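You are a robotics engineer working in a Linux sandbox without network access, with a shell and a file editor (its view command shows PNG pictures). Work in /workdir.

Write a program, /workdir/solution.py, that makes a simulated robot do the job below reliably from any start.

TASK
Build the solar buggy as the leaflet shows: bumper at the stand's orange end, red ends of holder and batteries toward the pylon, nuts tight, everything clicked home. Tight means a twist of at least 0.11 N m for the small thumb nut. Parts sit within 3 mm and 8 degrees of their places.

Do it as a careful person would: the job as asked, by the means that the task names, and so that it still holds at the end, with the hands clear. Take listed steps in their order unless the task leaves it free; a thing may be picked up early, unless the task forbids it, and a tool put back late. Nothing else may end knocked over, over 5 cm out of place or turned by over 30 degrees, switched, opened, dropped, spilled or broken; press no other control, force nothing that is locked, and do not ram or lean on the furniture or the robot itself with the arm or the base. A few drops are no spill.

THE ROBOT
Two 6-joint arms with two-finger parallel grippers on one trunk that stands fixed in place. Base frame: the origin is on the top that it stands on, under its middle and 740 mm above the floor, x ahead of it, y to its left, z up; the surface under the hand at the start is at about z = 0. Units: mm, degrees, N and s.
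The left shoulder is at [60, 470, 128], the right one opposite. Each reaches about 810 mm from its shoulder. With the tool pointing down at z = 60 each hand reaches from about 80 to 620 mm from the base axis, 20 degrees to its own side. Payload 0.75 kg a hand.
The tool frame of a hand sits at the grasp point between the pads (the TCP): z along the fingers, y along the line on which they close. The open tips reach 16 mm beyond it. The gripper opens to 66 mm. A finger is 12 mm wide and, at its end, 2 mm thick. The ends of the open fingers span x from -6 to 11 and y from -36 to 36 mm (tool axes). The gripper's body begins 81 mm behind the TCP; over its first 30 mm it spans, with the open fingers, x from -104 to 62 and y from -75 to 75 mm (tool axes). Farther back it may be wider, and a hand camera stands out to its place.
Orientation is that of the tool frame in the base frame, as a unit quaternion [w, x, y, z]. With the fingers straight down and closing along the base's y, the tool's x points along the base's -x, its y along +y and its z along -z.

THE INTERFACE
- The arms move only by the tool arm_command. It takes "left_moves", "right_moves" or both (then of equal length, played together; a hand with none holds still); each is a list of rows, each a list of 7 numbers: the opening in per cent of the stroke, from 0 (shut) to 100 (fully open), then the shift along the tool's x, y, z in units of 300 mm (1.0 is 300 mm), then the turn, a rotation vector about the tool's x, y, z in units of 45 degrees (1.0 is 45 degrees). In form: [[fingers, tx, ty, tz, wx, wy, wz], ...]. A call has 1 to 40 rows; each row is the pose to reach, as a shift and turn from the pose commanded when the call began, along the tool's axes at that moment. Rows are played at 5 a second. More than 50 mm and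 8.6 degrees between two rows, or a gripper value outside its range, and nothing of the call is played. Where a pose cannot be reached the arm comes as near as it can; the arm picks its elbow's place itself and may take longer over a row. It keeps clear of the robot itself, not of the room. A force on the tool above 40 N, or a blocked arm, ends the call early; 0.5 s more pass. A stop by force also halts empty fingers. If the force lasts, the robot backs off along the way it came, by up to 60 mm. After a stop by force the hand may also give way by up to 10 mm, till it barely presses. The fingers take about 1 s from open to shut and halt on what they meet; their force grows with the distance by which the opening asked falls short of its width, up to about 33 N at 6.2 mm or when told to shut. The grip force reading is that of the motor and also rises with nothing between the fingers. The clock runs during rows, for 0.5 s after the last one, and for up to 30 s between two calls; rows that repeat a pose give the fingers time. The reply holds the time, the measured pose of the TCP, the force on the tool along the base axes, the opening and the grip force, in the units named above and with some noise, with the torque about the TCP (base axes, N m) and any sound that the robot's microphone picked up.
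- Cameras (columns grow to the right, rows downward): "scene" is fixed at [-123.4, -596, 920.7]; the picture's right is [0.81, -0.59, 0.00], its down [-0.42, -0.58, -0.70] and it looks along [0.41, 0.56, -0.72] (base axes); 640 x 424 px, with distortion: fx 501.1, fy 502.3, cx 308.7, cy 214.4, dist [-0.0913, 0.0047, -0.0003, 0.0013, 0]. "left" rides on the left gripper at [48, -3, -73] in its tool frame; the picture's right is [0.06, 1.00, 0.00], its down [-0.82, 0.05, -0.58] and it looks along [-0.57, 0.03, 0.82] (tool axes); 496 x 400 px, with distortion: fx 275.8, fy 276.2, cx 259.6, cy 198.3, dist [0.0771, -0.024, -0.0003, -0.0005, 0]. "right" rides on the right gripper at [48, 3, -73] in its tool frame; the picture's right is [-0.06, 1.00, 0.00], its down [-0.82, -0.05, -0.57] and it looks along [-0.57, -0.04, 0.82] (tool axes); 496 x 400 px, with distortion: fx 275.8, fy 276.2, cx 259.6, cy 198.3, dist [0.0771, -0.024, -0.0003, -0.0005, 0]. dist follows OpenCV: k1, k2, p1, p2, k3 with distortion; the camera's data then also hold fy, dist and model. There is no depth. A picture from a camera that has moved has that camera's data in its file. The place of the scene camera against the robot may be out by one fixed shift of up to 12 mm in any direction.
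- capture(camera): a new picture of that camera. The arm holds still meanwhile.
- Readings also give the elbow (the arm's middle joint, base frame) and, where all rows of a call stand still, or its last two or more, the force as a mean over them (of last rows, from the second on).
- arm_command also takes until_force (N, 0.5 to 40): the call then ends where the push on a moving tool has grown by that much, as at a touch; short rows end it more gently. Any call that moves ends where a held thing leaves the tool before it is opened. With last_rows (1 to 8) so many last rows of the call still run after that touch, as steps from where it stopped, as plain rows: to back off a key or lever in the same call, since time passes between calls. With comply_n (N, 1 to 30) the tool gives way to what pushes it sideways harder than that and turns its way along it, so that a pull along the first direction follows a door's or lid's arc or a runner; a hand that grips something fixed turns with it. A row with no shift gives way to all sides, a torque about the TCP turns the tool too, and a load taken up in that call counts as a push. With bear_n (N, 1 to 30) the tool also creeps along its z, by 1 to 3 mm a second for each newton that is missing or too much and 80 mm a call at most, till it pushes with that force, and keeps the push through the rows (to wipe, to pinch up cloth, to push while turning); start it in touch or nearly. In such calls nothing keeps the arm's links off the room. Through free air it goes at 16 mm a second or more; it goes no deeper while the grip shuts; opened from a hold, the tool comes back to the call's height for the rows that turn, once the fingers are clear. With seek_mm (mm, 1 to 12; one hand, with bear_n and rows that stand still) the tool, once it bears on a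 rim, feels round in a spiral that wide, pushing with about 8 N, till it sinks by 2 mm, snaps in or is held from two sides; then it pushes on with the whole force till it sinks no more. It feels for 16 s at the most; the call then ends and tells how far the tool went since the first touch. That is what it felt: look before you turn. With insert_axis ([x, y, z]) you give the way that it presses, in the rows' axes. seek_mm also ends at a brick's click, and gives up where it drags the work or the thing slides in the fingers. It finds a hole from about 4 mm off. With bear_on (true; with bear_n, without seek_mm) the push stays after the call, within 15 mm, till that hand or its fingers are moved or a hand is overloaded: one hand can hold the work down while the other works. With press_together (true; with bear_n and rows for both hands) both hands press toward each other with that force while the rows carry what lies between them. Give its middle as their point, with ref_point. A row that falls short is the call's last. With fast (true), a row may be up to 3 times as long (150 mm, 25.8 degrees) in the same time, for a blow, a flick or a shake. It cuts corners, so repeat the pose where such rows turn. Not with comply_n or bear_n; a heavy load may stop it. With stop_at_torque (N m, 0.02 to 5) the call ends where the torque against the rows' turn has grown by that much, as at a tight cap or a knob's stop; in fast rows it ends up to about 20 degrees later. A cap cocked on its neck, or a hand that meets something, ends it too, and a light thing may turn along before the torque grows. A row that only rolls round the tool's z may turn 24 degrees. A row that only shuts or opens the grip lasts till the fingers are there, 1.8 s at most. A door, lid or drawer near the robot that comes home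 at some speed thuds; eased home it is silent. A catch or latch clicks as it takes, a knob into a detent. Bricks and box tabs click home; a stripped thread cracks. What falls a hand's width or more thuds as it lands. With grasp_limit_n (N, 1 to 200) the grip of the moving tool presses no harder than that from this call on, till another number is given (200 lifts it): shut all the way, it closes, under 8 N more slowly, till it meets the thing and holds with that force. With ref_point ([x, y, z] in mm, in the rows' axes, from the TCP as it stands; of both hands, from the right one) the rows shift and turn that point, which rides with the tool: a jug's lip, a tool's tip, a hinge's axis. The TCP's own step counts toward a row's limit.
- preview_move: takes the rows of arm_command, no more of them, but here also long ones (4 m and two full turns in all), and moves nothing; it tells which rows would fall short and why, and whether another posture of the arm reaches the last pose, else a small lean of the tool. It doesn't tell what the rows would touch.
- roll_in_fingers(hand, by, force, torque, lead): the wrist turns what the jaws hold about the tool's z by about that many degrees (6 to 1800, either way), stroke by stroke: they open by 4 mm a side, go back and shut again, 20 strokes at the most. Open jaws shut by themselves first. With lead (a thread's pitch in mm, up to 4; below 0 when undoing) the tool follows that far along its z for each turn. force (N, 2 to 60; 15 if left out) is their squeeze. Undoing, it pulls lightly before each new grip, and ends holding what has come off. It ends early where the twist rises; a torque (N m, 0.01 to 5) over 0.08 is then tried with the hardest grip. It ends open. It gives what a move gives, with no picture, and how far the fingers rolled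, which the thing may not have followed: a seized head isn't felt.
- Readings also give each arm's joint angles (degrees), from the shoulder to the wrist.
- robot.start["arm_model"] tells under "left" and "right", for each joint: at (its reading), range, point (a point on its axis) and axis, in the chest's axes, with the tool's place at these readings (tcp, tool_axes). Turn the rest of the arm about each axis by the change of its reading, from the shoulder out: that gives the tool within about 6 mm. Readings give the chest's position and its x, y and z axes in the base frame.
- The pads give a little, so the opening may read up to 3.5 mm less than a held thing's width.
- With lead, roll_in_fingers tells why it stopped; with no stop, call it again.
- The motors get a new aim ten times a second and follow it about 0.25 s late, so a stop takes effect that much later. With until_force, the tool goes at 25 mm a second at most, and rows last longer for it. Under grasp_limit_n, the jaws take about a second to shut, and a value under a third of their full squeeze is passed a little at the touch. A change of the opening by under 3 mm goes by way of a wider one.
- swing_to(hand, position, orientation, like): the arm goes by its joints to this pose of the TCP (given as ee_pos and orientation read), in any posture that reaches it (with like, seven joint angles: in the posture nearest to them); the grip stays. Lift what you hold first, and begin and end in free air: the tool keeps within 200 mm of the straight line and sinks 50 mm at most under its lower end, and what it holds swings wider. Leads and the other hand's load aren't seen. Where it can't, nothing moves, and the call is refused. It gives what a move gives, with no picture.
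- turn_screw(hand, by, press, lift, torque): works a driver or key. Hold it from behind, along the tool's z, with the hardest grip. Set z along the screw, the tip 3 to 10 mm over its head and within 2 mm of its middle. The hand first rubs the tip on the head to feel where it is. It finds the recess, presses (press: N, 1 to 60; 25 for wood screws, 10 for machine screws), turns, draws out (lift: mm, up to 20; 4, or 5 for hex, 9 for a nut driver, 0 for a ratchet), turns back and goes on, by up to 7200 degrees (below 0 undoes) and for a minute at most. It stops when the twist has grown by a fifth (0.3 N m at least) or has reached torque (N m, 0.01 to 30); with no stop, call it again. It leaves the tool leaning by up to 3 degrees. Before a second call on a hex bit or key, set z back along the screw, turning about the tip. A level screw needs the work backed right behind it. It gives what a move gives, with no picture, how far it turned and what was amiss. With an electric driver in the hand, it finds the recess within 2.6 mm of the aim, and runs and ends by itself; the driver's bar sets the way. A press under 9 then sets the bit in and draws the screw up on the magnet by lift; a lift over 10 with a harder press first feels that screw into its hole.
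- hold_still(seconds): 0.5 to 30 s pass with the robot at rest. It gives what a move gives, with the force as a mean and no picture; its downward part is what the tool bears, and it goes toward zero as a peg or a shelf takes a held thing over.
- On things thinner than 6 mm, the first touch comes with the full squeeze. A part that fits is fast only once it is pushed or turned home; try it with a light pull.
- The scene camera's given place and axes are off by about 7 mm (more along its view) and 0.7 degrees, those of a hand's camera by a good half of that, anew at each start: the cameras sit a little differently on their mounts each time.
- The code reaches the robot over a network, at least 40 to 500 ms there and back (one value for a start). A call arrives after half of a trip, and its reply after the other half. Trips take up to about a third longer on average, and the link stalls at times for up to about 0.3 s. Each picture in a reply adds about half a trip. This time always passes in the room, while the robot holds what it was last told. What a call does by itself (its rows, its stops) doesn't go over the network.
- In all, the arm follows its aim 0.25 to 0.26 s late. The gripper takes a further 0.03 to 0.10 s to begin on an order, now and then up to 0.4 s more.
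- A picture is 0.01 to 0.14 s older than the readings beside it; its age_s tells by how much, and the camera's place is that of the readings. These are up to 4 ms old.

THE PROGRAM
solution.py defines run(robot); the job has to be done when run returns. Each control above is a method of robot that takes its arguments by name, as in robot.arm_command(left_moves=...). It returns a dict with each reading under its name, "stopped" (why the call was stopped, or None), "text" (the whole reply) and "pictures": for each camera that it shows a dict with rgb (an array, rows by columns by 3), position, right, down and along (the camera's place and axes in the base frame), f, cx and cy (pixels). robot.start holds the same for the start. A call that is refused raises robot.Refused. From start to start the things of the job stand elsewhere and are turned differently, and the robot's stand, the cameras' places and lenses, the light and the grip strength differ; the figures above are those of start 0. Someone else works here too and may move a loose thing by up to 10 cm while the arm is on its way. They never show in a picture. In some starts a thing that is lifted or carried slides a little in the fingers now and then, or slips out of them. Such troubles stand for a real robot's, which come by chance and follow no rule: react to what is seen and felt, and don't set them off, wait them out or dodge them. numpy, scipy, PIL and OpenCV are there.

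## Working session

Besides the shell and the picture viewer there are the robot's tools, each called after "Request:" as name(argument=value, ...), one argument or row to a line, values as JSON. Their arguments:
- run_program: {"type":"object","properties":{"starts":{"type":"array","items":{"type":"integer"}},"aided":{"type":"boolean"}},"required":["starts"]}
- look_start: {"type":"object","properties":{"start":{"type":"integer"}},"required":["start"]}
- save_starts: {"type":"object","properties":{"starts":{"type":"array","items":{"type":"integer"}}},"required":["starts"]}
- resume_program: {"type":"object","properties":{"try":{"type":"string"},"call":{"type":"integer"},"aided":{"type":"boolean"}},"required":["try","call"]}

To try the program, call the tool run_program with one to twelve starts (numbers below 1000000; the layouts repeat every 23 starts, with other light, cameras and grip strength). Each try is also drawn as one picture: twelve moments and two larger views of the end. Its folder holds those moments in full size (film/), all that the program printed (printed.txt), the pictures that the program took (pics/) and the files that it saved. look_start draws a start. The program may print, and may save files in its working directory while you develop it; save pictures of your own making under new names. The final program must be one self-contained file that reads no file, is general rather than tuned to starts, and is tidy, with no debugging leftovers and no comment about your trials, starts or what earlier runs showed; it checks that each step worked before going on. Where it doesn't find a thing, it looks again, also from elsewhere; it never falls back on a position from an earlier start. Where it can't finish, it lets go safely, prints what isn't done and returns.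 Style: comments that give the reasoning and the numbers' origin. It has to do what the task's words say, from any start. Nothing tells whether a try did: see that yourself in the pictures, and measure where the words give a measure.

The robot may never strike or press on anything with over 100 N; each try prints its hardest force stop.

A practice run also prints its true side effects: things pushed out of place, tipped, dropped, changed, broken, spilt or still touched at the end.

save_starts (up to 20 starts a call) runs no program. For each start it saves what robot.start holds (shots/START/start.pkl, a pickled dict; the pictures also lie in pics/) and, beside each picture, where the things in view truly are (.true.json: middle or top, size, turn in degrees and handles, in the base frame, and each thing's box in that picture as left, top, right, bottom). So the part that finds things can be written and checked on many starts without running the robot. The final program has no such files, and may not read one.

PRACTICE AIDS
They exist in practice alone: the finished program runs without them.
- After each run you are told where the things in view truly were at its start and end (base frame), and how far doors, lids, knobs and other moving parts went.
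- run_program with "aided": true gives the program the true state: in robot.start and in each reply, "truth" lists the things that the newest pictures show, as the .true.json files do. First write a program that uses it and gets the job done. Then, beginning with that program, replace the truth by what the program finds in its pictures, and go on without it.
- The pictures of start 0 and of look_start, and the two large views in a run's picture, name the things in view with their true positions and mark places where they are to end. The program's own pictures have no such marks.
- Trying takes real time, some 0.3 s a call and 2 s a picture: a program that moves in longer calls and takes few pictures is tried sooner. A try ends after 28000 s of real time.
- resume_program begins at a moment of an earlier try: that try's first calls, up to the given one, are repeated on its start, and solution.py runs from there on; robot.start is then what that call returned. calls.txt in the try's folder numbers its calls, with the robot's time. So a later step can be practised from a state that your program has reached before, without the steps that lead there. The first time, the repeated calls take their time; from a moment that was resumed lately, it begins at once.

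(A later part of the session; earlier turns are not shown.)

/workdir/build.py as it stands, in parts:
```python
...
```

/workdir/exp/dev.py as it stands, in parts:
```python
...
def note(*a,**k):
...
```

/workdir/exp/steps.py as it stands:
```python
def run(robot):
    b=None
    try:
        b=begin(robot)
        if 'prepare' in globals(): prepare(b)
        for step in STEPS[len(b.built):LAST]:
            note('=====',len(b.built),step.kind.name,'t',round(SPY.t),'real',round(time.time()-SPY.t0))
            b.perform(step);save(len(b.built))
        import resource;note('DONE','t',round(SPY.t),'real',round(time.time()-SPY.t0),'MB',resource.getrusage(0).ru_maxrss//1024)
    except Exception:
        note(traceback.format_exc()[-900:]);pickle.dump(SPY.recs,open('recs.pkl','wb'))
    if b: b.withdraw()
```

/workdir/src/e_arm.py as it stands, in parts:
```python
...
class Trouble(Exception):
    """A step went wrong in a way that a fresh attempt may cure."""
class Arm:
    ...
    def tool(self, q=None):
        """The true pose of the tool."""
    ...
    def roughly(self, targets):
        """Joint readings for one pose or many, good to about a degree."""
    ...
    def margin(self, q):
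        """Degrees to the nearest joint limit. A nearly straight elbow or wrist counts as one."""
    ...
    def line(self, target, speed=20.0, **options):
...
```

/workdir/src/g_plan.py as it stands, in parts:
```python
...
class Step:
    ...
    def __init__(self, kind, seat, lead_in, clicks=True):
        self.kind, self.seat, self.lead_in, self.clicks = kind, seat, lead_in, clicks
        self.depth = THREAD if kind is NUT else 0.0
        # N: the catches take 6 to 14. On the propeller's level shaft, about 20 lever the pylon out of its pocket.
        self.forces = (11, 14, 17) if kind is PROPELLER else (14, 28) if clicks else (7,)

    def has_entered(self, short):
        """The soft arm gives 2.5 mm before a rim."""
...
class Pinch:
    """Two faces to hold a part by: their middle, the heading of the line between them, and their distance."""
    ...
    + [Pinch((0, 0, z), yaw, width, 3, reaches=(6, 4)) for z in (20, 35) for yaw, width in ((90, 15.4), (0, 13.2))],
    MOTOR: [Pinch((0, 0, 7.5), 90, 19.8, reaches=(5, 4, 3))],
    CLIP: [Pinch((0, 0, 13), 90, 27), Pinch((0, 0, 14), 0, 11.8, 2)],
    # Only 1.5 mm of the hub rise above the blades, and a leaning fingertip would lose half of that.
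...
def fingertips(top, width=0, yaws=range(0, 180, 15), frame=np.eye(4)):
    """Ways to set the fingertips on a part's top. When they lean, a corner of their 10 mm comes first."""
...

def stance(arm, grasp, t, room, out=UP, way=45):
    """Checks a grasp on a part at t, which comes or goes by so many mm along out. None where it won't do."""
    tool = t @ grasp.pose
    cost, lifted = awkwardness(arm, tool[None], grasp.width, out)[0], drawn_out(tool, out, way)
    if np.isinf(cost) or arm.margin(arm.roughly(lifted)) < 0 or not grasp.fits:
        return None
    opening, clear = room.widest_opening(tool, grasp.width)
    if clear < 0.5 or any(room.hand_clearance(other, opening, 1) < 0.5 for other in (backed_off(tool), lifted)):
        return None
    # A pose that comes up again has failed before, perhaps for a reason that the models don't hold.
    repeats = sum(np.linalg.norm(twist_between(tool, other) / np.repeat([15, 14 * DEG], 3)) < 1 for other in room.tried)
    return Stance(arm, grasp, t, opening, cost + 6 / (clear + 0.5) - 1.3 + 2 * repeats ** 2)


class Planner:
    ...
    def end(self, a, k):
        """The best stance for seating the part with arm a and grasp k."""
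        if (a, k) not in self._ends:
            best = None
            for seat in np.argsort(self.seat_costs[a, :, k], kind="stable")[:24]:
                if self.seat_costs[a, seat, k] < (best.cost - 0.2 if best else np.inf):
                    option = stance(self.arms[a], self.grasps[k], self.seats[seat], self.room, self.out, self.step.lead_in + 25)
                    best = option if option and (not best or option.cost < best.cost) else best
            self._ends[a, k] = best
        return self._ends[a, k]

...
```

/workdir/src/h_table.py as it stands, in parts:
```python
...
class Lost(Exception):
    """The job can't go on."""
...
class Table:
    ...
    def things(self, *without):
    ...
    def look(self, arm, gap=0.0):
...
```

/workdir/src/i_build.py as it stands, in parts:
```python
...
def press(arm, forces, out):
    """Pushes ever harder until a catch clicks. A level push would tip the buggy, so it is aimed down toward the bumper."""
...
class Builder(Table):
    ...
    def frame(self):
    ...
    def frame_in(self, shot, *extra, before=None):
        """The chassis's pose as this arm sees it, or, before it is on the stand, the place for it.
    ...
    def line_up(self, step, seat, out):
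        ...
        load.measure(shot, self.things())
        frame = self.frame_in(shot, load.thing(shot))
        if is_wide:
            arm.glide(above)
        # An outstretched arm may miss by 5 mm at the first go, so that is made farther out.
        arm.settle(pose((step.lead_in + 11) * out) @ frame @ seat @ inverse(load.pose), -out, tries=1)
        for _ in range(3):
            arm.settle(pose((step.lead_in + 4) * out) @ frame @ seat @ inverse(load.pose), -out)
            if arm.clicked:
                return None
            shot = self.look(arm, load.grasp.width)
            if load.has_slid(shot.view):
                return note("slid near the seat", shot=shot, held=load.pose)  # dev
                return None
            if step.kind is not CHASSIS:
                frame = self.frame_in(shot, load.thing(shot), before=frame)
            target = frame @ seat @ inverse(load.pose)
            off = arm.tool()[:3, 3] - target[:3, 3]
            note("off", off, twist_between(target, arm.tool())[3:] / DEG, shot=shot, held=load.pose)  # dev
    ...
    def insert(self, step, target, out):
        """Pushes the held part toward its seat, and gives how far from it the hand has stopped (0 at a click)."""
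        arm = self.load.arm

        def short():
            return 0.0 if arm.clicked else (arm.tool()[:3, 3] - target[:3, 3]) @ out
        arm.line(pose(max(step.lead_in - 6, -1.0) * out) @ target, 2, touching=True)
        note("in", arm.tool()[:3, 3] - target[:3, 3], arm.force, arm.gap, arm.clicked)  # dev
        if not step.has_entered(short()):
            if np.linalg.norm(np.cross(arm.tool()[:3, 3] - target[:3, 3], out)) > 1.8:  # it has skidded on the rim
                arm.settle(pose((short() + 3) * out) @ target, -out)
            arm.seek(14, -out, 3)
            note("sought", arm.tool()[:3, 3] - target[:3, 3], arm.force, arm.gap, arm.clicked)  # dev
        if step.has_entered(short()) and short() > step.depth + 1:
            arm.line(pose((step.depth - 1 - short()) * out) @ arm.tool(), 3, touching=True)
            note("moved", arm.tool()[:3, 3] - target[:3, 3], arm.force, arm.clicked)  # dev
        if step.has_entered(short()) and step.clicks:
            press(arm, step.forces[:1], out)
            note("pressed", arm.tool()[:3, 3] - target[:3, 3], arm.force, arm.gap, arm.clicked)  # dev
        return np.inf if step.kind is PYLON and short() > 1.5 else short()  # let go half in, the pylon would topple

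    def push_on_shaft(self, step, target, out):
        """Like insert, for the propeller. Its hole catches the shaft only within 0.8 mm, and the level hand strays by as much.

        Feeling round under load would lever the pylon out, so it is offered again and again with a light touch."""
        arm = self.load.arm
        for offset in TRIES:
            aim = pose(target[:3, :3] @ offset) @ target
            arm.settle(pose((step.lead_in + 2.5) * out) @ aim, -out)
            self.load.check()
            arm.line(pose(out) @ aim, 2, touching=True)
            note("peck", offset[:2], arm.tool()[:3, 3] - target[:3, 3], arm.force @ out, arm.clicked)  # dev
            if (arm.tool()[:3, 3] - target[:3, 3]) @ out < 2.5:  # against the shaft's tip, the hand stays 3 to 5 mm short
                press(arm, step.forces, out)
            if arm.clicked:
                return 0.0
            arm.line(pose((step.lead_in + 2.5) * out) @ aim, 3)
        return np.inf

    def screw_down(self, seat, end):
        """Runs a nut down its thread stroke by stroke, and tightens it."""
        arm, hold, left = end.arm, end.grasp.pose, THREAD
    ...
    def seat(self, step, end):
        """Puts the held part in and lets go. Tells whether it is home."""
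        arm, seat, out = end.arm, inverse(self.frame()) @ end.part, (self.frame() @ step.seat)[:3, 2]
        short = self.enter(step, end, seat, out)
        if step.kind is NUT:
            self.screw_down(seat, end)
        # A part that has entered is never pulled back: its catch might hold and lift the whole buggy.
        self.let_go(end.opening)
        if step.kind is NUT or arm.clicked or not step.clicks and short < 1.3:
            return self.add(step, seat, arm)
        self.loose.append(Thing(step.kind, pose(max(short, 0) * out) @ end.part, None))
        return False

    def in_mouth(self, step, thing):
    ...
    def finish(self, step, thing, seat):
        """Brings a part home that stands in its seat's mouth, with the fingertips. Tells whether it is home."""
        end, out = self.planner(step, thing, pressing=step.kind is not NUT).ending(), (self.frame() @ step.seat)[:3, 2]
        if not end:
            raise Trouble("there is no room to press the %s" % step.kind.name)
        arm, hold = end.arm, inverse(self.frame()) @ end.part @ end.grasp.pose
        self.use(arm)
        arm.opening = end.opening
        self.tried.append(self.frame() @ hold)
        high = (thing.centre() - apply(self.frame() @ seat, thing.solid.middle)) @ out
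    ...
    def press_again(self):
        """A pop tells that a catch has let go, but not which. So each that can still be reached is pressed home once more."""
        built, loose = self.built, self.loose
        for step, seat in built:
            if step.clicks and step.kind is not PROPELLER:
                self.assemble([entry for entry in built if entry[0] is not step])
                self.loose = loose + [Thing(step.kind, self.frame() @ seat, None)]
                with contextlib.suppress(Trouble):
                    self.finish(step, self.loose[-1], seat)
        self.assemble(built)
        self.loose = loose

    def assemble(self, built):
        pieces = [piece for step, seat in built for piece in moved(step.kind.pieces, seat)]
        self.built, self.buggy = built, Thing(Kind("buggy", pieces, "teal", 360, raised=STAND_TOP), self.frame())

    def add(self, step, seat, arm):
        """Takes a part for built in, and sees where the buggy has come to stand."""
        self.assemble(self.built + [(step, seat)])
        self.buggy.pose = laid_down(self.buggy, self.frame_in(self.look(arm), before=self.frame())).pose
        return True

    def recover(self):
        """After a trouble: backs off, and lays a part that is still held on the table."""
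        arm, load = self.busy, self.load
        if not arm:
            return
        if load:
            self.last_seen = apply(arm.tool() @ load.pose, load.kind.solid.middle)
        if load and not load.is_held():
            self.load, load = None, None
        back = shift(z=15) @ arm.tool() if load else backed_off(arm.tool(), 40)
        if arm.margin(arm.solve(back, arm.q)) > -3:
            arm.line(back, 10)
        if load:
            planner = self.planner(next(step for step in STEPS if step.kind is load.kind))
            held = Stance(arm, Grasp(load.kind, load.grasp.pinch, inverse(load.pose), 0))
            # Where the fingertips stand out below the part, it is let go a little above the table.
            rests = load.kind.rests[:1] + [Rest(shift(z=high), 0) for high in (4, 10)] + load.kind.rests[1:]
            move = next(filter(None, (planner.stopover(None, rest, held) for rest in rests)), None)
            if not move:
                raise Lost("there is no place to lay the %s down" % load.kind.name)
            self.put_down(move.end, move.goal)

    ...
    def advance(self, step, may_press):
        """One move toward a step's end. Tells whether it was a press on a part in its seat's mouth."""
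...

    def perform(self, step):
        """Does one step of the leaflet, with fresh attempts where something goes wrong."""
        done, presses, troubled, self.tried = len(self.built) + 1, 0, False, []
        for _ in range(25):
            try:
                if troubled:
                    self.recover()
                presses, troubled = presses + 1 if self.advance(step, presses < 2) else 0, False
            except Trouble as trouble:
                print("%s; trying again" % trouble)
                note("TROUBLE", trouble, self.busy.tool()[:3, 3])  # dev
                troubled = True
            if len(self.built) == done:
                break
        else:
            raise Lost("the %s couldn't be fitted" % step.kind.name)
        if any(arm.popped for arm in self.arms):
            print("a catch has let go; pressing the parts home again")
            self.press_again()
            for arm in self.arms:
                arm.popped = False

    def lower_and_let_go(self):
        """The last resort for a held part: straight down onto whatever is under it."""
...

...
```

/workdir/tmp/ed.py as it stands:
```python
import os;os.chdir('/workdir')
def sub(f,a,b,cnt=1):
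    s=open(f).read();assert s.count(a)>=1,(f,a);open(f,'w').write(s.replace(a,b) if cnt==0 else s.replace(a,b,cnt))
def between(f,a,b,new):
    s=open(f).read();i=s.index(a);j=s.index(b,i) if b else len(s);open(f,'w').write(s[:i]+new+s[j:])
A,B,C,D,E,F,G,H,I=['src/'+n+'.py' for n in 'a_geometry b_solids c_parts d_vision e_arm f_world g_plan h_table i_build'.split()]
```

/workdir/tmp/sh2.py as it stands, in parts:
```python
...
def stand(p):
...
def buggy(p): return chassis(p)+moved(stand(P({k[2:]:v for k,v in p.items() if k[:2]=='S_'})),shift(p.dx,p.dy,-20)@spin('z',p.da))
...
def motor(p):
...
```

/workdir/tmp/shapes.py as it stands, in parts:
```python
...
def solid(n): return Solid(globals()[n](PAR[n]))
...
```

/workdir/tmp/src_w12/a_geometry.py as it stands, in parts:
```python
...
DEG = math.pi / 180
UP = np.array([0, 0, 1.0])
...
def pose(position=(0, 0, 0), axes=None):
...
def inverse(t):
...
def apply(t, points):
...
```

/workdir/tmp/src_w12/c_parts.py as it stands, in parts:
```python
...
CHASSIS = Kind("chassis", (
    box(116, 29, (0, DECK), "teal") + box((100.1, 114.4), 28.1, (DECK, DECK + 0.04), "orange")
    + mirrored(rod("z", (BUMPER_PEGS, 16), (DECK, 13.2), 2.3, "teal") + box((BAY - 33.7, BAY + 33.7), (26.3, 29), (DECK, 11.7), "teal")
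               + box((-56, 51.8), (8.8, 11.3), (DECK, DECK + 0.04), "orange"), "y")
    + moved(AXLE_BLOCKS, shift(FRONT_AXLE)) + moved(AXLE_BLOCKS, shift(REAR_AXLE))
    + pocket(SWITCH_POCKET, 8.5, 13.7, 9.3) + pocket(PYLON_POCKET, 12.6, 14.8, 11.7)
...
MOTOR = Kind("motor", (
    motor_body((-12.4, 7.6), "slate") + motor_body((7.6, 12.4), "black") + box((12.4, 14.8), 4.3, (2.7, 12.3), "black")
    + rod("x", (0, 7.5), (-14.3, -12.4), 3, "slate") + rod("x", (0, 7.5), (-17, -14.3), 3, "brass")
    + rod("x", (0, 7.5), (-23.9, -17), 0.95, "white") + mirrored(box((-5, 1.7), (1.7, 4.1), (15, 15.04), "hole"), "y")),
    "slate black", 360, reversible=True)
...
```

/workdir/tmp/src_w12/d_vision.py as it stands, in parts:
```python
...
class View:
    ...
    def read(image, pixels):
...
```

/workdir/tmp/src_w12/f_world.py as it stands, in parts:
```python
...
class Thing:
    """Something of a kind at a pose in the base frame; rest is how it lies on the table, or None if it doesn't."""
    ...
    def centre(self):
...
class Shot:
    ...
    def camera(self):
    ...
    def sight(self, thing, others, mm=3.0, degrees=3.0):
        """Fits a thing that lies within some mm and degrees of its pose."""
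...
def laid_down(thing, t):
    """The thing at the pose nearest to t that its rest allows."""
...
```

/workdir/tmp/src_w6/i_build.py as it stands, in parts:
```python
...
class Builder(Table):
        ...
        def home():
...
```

```bash
cd /workdir; cat > tmp/prp.py <<'E'
import glob,re,sys
for d in sorted(glob.glob('/workdir/runs/03[0-9]*_start*')+glob.glob('/workdir/runs/04*_start*')):
    if int(d.split('/')[-1][:3])<int(sys.argv[1]): continue
    try: T=open(d+'/log.txt').read()
    except: continue
    L=T.split('\n');on=False;out=''
    for l in L:
        l=re.sub(r'np.float64|array','',l);l=re.sub(' +',' ',l);w=l.split()
        if len(w)<3: continue
        m=re.findall(r'\[ ?([^\]]*)\]',l)
        if w[1]=='plan':
            on=w[2]=='propeller'
            if on: out+='\n%s slid%d %s %s'%(d[15:].replace('start',''),T.count('SLID'),w[3][0],w[4][:4]);stage='pick'
        if not on: continue
        if w[1]=='at': out+=' at %s'%m[0].split()[2]
        if w[1]=='shut': out+=' gap %s z%s'%(w[2],m[0].split()[2])
        if w[1:3]==['in','hand']: out+=' ih(%s|%s)'%(m[1],m[2]);stage='carry'
        if w[1] in('steady','SLID'): stage='there'
        if w[1]=='peck': stage='peck'
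        if w[1]=='SLID': out+=' SLID'
        if w[1]=='TROUBLE': out+=' **%s %s %s'%(stage,' '.join(w[4:6]) if 'stopped' in l else ' '.join(w[2:7]),m[-1] if m else '')
    print(out,end='')
E
python3 tmp/prp.py 34 | grep -v "can't be" | sed 's/  */ /g' | cut -c1-170
```

```text
34_46 slid0 r 0.00 at 1.59 gap 19.60 z1.25 ih(-0.43 -0.01 0.2 |0.88 -0.17 -1.81)
34_46 slid0 l seat at 1.76 gap 19.60 z1.41 ih(0.15 -0.04 0.14|0.5 0.17 -2.5 )
34_49 slid1 r 0.00 at 1.02 gap 20.00 z0.65 ih(0.59 -0.02 0.18|-0.49 0.46 -2.06)
34_49 slid1 l seat at 1.4 gap 20.00 z1.22 ih(0.25 0. 0.11|0.52 0.17 -4.84)
34_55 slid2 r 0.00 at 1.16 gap 19.80 z0.78 ih(-0.64 -0.04 0.17|0.48 0.15 -3.08)
34_55 slid2 l seat at 1.28 gap 19.80 z1.01 ih(0.93 -0.05 0.32|0.35 0.17 -4.12)
34_58 slid2 r 0.00 at 1.57 gap 19.80 z1.22 ih(0.8 -0.1 0.35|0.04 0.12 -4.76)
34_58 slid2 l seat at 1.36 gap 19.80 z0.63 ih(0.98 0.06 -0.18|-0.41 0.77 -3.13) **carry row 14 191.7 100.09 56.16
34_58 slid2 l seat at 1.54 gap 19.80 z1.16 ih(-1.71 0.1 -0.06|0.47 -0.24 -3.59)
34_61 slid0 r 0.00 at 1.17 gap 19.70 z0.95 ih(-0.41 0. 0.05|0.61 0.2 -3.38)
34_61 slid0 l seat at 1.57 gap 20.00 z1.43 ih(0.29 -0.05 0.12|1.14 -0.08 -1.16)
36_47 slid1 r 0.00 at 1.29 gap 19.60 z1.12 ih(0.65 -0.01 0.42|-0.03 0.38 -2.59) **carry row 12 233.82 -149.44 40.96
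36_47 slid1 r 0.00 at 1.18 gap 20.00 z0.84 ih(-0.88 0.06 0.13|-0.21 0.57 -1.12)
36_47 slid1 l seat at 1.3 gap 20.00 z0.74 ih(0.07 0. 0.12|0.83 -0.17 -1.45) SLID **there row 9 340.45 112.52 93.23
36_47 slid1 l seat at 1.21 gap 20.00 z1.29 ih(-0.43 -0.23 0.6 |0.26 -1.59 1.21)
36_48 slid2 r 0.00 at 1.7 gap 19.70 z1.51 ih(-0.04 0.01 0.49|0. 0.35 -3.06)
36_48 slid2 l seat at 0.95 gap 19.70 z0.76 ih(0.26 -0.05 0.19|0.05 0.26 -3.17)
36_52 slid2 r 0.00 at 1.27 gap 19.60 z1.35 ih(-0.12 0. 0.2 |-0.04 0.49 -2.13)
36_52 slid2 l seat at 1.11 gap 19.60 z1.09 ih(0.25 0.09 0.12|0.01 0.34 -3.17)
36_54 slid0 r 0.00 at 1.8 gap 19.80 z1.31 ih(0.09 -0.03 0.21|0.76 -0.08 -0.93)
36_54 slid0 l seat at 1.04 gap 19.80 z0.85 ih(-0.04 0.08 0.1 |0.31 0.13 -3.78)
36_62 slid1 r 0.00 at 1.55 gap 19.70 z0.99 ih(-0.57 0.09 0.07|0.16 0.24 -2.61)
36_62 slid1 l seat at 1.54 gap 19.70 z1.1 ih(1.04 -0.04 0.08|-0.27 0.38 -3.02)
36_63 slid1 r 0.00 at 1.3 gap 20.00 z1.05 ih(-0.52 0.07 0.12|-0.19 0.44 -2. )
36_63 slid1 l seat at 1.22 gap 19.60 z0.65 ih(0.63 0.09 -0.01|-0.21 0.95 -3.08)
36_64 slid6 r 0.00 at 1.19 gap 19.90 z1.08 ih(-0.02 0.03 0.28|-0.05 0.35 -2.55)
36_64 slid6 l seat at 1.3 gap 19.90 z0.84 ih(0.29 0. 0.25|0.32 -0.1 -3.79) SLID
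36_65 slid1 r 0.00 at 1.32 gap 19.70 z0.85 ih(-0.01 -0.05 0.18|0.64 0.1 -2.23)
36_65 slid1 l seat at 1.6 gap 19.80 z1.18 ih(0.74 0.03 0.27|0.47 0.39 -5.34)
37_69 slid0 r 0.00 at 1.46 gap 19.90 z1.03 ih(-0.42 0.06 0.22|-0.42 0.46 -2.13)
37_69 slid0 l seat at 1.42 gap 19.90 z1.25 ih(-1.31 0. -0.06|0.38 0.13 -4.27)
37_70 slid0 r 0.00 at 1.82 gap 19.80 z1.59 ih(0.62 0.03 0.46|0.1 0.5 -3.27)
37_70 slid0 l seat at 1.14 gap 19.80 z0.68 ih(-1.35 0.08 0.11|0.64 -0.27 -2.41)
37_71 slid1 r 0.00 at 1.47 gap 19.80 z1.49 ih(0.43 -0.06 0.51|0.48 0.34 -4.13)
37_71 slid1 l seat at 0.91 gap 19.80 z0.74 ih(0.11 0.03 -0.21|0.65 0.06 -3.42)
37_72 slid2 r 0.00 at 1.01 gap 19.80 z0.94 ih(0.21 0.04 0.04|0.36 0.12 -3.6 )
37_72 slid2 l seat at 1.09 gap 19.80 z0.87 ih(-1.47 0.01 -0.09|1.02 -0.18 -1.97) **carry row 6 339.26 60.4 90.46
37_72 slid2 l 0.00 at -0.36 gap 0.90 z0.5 ih(-1.33 0.61 6.66|-1.86 3.58 -4.82)
37_72 slid2 l seat at 1.02 gap 19.80 z0.57 ih(-2.25 0.05 -0.39|0.81 -0.31 -2.01) **carry row 9 344.74 149.05 47.95
37_72 slid2 l seat at 1.17 gap 19.80 z1.16 ih(1.14 -0.08 0.2 |0.68 -0.27 -2.66)
37_74 slid0 r 0.00 at 1.49 gap 19.70 z0.96 ih(-0.11 -0.06 0.23|0.24 0.01 -0.94)
37_74 slid0 l seat at 1.91 gap 19.70 z1.52 ih(-1.19 0.06 0.11|0.34 -0.03 -4.2 ) **carry row 7 195.43 163.39 67.37
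37_74 slid0 l seat at 1.19 gap 19.70 z1.04 ih(-1.14 0.07 -0.13|1.02 -0.09 -3.44) **carry row 8 247.47 222.68 51.61
37_74 slid0 l seat at 1.52 gap 19.70 z1.26 ih(-0.96 0.07 0.06|0.2 0.12 -2.19)
37_75 slid0 r 0.00 at 1.31 gap 20.00 z0.98 ih(-0.78 0.01 -0.03|0.77 0.1 -4.09)
37_76 slid0 r 0.00 at 1.54 gap 19.60 z1.41 ih(-0.27 0. 0.22|1.26 0.43 -2.24)
37_76 slid0 l seat at 0.9 gap 19.80 z0.58 ih(0.3 0.09 0.17|-0.46 0.48 -1.51)
37_80 slid0 r 0.00 at 0.68 gap 19.80 z0.48 ih(-0.62 0. 0.26|0.38 0.23 -4.2 )
37_80 slid0 l seat at 1.19 gap 19.80 z0.91 ih(-0.9 0.03 0.06|0.37 0.02 -3.23)
```

```bash
cd /workdir/tmp; python3 - <<'E'
from ed import *
sub(G,'''    MOTOR: [Pinch((0, 0, 7.5), 90, 19.8, reaches=(5, 4, 3))],
''','''    # The cradle's walls end 2.3 mm below the motor's middle. A tip that reached lower could jam between a wall and the motor.
    MOTOR: [Pinch((0, 0, 7.5), 90, 19.8, reaches=(1.7 / math.cos(lean * DEG) - 5 * math.tan(abs(lean) * DEG),), leans=(lean,))
            for lean in range(-40, 41, 10)] + [Pinch((0, 0, 7.5), 90, 19.8, reaches=(5, 4, 3), leans=range(60, 301, 10))],
''')
sub(G,"else (14, 28) if clicks","else (14, 21) if clicks")
sub(G,'''def stance(arm, grasp, t, room, out=UP, way=45):
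    """Checks a grasp on a part at t, which comes or goes by so many mm along out. None where it won't do."""''','''def stance(arm, grasp, t, room, out=UP, way=45, spare=0):
    """Checks a grasp on a part at t, which comes or goes by so many mm along out. None where it won't do.

    spare: degrees that the joints keep in hand for a part that sits askew in the fingers."""''')
sub(G,"arm.margin(arm.roughly(lifted)) < 0","arm.margin(arm.roughly(lifted)) < spare")
sub(G,"self.out, self.step.lead_in + 25)","self.out, self.step.lead_in + 25, 5)")
sub(I,'''        def short():
            return 0.0 if arm.clicked else (arm.tool()[:3, 3] - target[:3, 3]) @ out
''','''        def short():
            return 0.0 if arm.clicked else (arm.tool()[:3, 3] - target[:3, 3]) @ out

        def astray():
            return 0.0 if arm.clicked else np.linalg.norm(np.cross(arm.tool()[:3, 3] - target[:3, 3], out))
''')
sub(I,"            if np.linalg.norm(np.cross(arm.tool()[:3, 3] - target[:3, 3], out)) > 1.8:  # it has skidded on the rim","            if astray() > 1.8:  # it has skidded on the rim")
sub(I,'''        if step.has_entered(short()) and short() > step.depth + 1:
''','''        if astray() > 3.5 or not step.has_entered(short()):  # so far off, it has sunk beside its seat
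            return np.inf
        if short() > step.depth + 1:
''')
between(I,'''            arm.line(pose(out) @ aim, 2, touching=True)''','''            if arm.clicked:
                return 0.0
            arm.line(pose((step.lead_in + 2.5)''','''            for depth in (3.4, 2.2, 1):  # the arm's friction reads as up to 5 N, and each mm against the shaft's tip adds 4
                arm.line(pose(depth * out) @ aim, 2, touching=True)
                note("peck", offset[:2], arm.tool()[:3, 3] - target[:3, 3], arm.force @ out, arm.clicked)  # dev
                if arm.clicked or arm.force @ out > 7.5:
                    break
            if (arm.tool()[:3, 3] - target[:3, 3]) @ out < 2.5:  # against the shaft's tip, the hand stays 3 to 5 mm short
                press(arm, step.forces, out)
''')
sub(I,'''            arm.line(pose((step.lead_in + 2.5) * out) @ aim, 3)
        return np.inf
''','''            arm.line(pose((step.lead_in + 2.5) * out) @ aim, 3)
            if arm.popped:
                raise Trouble("the push has worked a part loose")
        return np.inf
''')
between(I,'''    def add(self, step, seat, arm):''','''    def recover(self''','''    def add(self, step, seat, arm):
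        """Takes a part for built in once a picture shows it in its seat, and sees where the buggy has come to stand."""
        shot, part = self.look(arm), Thing(step.kind, self.frame() @ seat, None)
        self.last_seen, frame = part.centre(), self.frame_in(shot, part, before=self.frame())
        part.pose = frame @ seat
        found = shot.sight(part, self.things(), 1.5 if step.kind is CHASSIS else 1, 1.5)
        seen = shot.camera() @ found.pose
        note("seated", found.quality, found.runs, apply(seen, part.solid.middle) - part.centre())  # dev
        if found.quality < 0.42 or np.linalg.norm(apply(seen, part.solid.middle) - part.centre()) > 3.5:
            raise Trouble("the %s isn't seen in its place" % step.kind.name)
        self.assemble(self.built + [(step, seat)])
        self.buggy.pose = laid_down(self.buggy, seen @ inverse(seat) if step.kind is CHASSIS else frame).pose

''')
between(I,'''    def perform(self, step):''','''    def lower_and_let_go''','''    def perform(self, step):
        """Does one step of the leaflet, with fresh attempts where something goes wrong."""
        done, presses, troubled, troubles, self.tried = len(self.built) + 1, 0, False, collections.Counter(), []
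        for _ in range(25):
            try:
                if troubled:
                    self.recover()
                if any(arm.popped for arm in self.arms):
                    self.press_again()
                if len(self.built) == done:
                    return
                presses, troubled = presses + 1 if self.advance(step, presses < 2) else 0, False
            except Trouble as trouble:
                troubled, troubles[str(trouble)] = True, troubles[str(trouble)] + 1
                if troubles[str(trouble)] == 7:
                    raise
                print("%s; trying again" % trouble)
                note("TROUBLE", trouble, self.busy.tool()[:3, 3])  # dev
        raise Lost("the %s couldn't be fitted" % step.kind.name)

''')
sub(I,'''        self.assemble(built)
        self.loose = loose
''','''        self.assemble(built)
        self.loose = loose
        for arm in self.arms:
            arm.popped = False
''')
sub(I,'''        built, loose = self.built, self.loose
''','''        print("a catch has let go; pressing the parts home again")
        built, loose = self.built, self.loose
''')
sub(I,'''"""Puts the held part in and lets go. Tells whether it is home."""''','''"""Puts the held part in and lets go. If it isn't home yet, it counts as loose in its seat's mouth."""''')
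sub(I,'''            return self.add(step, seat, arm)
        self.loose.append(Thing(step.kind, pose(max(short, 0) * out) @ end.part, None))
        return False
''','''            self.add(step, seat, arm)
        else:
            self.loose.append(Thing(step.kind, pose(max(short, 0) * out) @ end.part, None))
''')
sub(I,''' with the fingertips. Tells whether it is home."""''',''' with the fingertips."""''')
sub(I,'''            return self.add(step, seat, arm)
        self.loose.append(Thing(step.kind, pose(short * out) @ self.frame() @ seat, None))
        return False
''','''            self.add(step, seat, arm)
        else:
            self.loose.append(Thing(step.kind, pose(short * out) @ self.frame() @ seat, None))
''')
E
sed -n '/def insert/,/def screw_down/p' ../src/i_build.py | grep -v "# dev"
```

```text
    def insert(self, step, target, out):
        """Pushes the held part toward its seat, and gives how far from it the hand has stopped (0 at a click)."""
        arm = self.load.arm

        def short():
            return 0.0 if arm.clicked else (arm.tool()[:3, 3] - target[:3, 3]) @ out

        def astray():
            return 0.0 if arm.clicked else np.linalg.norm(np.cross(arm.tool()[:3, 3] - target[:3, 3], out))
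        arm.line(pose(max(step.lead_in - 6, -1.0) * out) @ target, 2, touching=True)
        if not step.has_entered(short()):
            if astray() > 1.8:  # it has skidded on the rim
                arm.settle(pose((short() + 3) * out) @ target, -out)
            arm.seek(14, -out, 3)
        if astray() > 3.5 or not step.has_entered(short()):  # so far off, it has sunk beside its seat
            return np.inf
        if short() > step.depth + 1:
            arm.line(pose((step.depth - 1 - short()) * out) @ arm.tool(), 3, touching=True)
        if step.has_entered(short()) and step.clicks:
            press(arm, step.forces[:1], out)
        return np.inf if step.kind is PYLON and short() > 1.5 else short()  # let go half in, the pylon would topple

    def push_on_shaft(self, step, target, out):
        """Like insert, for the propeller. Its hole catches the shaft only within 0.8 mm, and the level hand strays by as much.

        Feeling round under load would lever the pylon out, so it is offered again and again with a light touch."""
        arm = self.load.arm
        for offset in TRIES:
            aim = pose(target[:3, :3] @ offset) @ target
            arm.settle(pose((step.lead_in + 2.5) * out) @ aim, -out)
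            self.load.check()
            for depth in (3.4, 2.2, 1):  # the arm's friction reads as up to 5 N, and each mm against the shaft's tip adds 4
                arm.line(pose(depth * out) @ aim, 2, touching=True)
                if arm.clicked or arm.force @ out > 7.5:
                    break
            if (arm.tool()[:3, 3] - target[:3, 3]) @ out < 2.5:  # against the shaft's tip, the hand stays 3 to 5 mm short
                press(arm, step.forces, out)
            if arm.clicked:
                return 0.0
            arm.line(pose((step.lead_in + 2.5) * out) @ aim, 3)
            if arm.popped:
                raise Trouble("the push has worked a part loose")
        return np.inf

    def screw_down(self, seat, end):
```

```bash
cd /workdir; export OMP_NUM_THREADS=1 OPENBLAS_NUM_THREADS=1; wc -l src/*.py; python3 build.py exp/steps.py 99; cd tmp; timeout 500 python3 dry.py 17 2>&1 | tail -30
```

```text
    10 src/_head.py
    97 src/a_geometry.py
   143 src/b_solids.py
   194 src/c_parts.py
   309 src/d_vision.py
   264 src/e_arm.py
   391 src/f_world.py
   155 src/f_zstray.py
   433 src/g_plan.py
   215 src/h_table.py
   544 src/i_build.py
    13 src/z_run.py
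  2768 total
496
631 off [ 0.   10.48 -0.01] [ 0.    0.   -0.01]
633 peck [0. 0.] [-0.03  3.38  0.  ] 0.00 False
634 peck [0. 0.] [-0.04  2.18  0.  ] 0.00 False
635 peck [0. 0.] [-0.06  0.98  0.01] 0.00 False
636 press 11 [0 0 0] False
637    ! snap 
637 press 14 [0 0 0] True
639 opened [0. 0. 0.] 33.00
641 base 0.80 100 [0. 0. 0.] [0. 0. 0.]
641 seated 0.80 100 [0. 0. 0.]
641 DONE t 1258 real 64 MB 250
641 travel 1 -0.10
 492 1263
```

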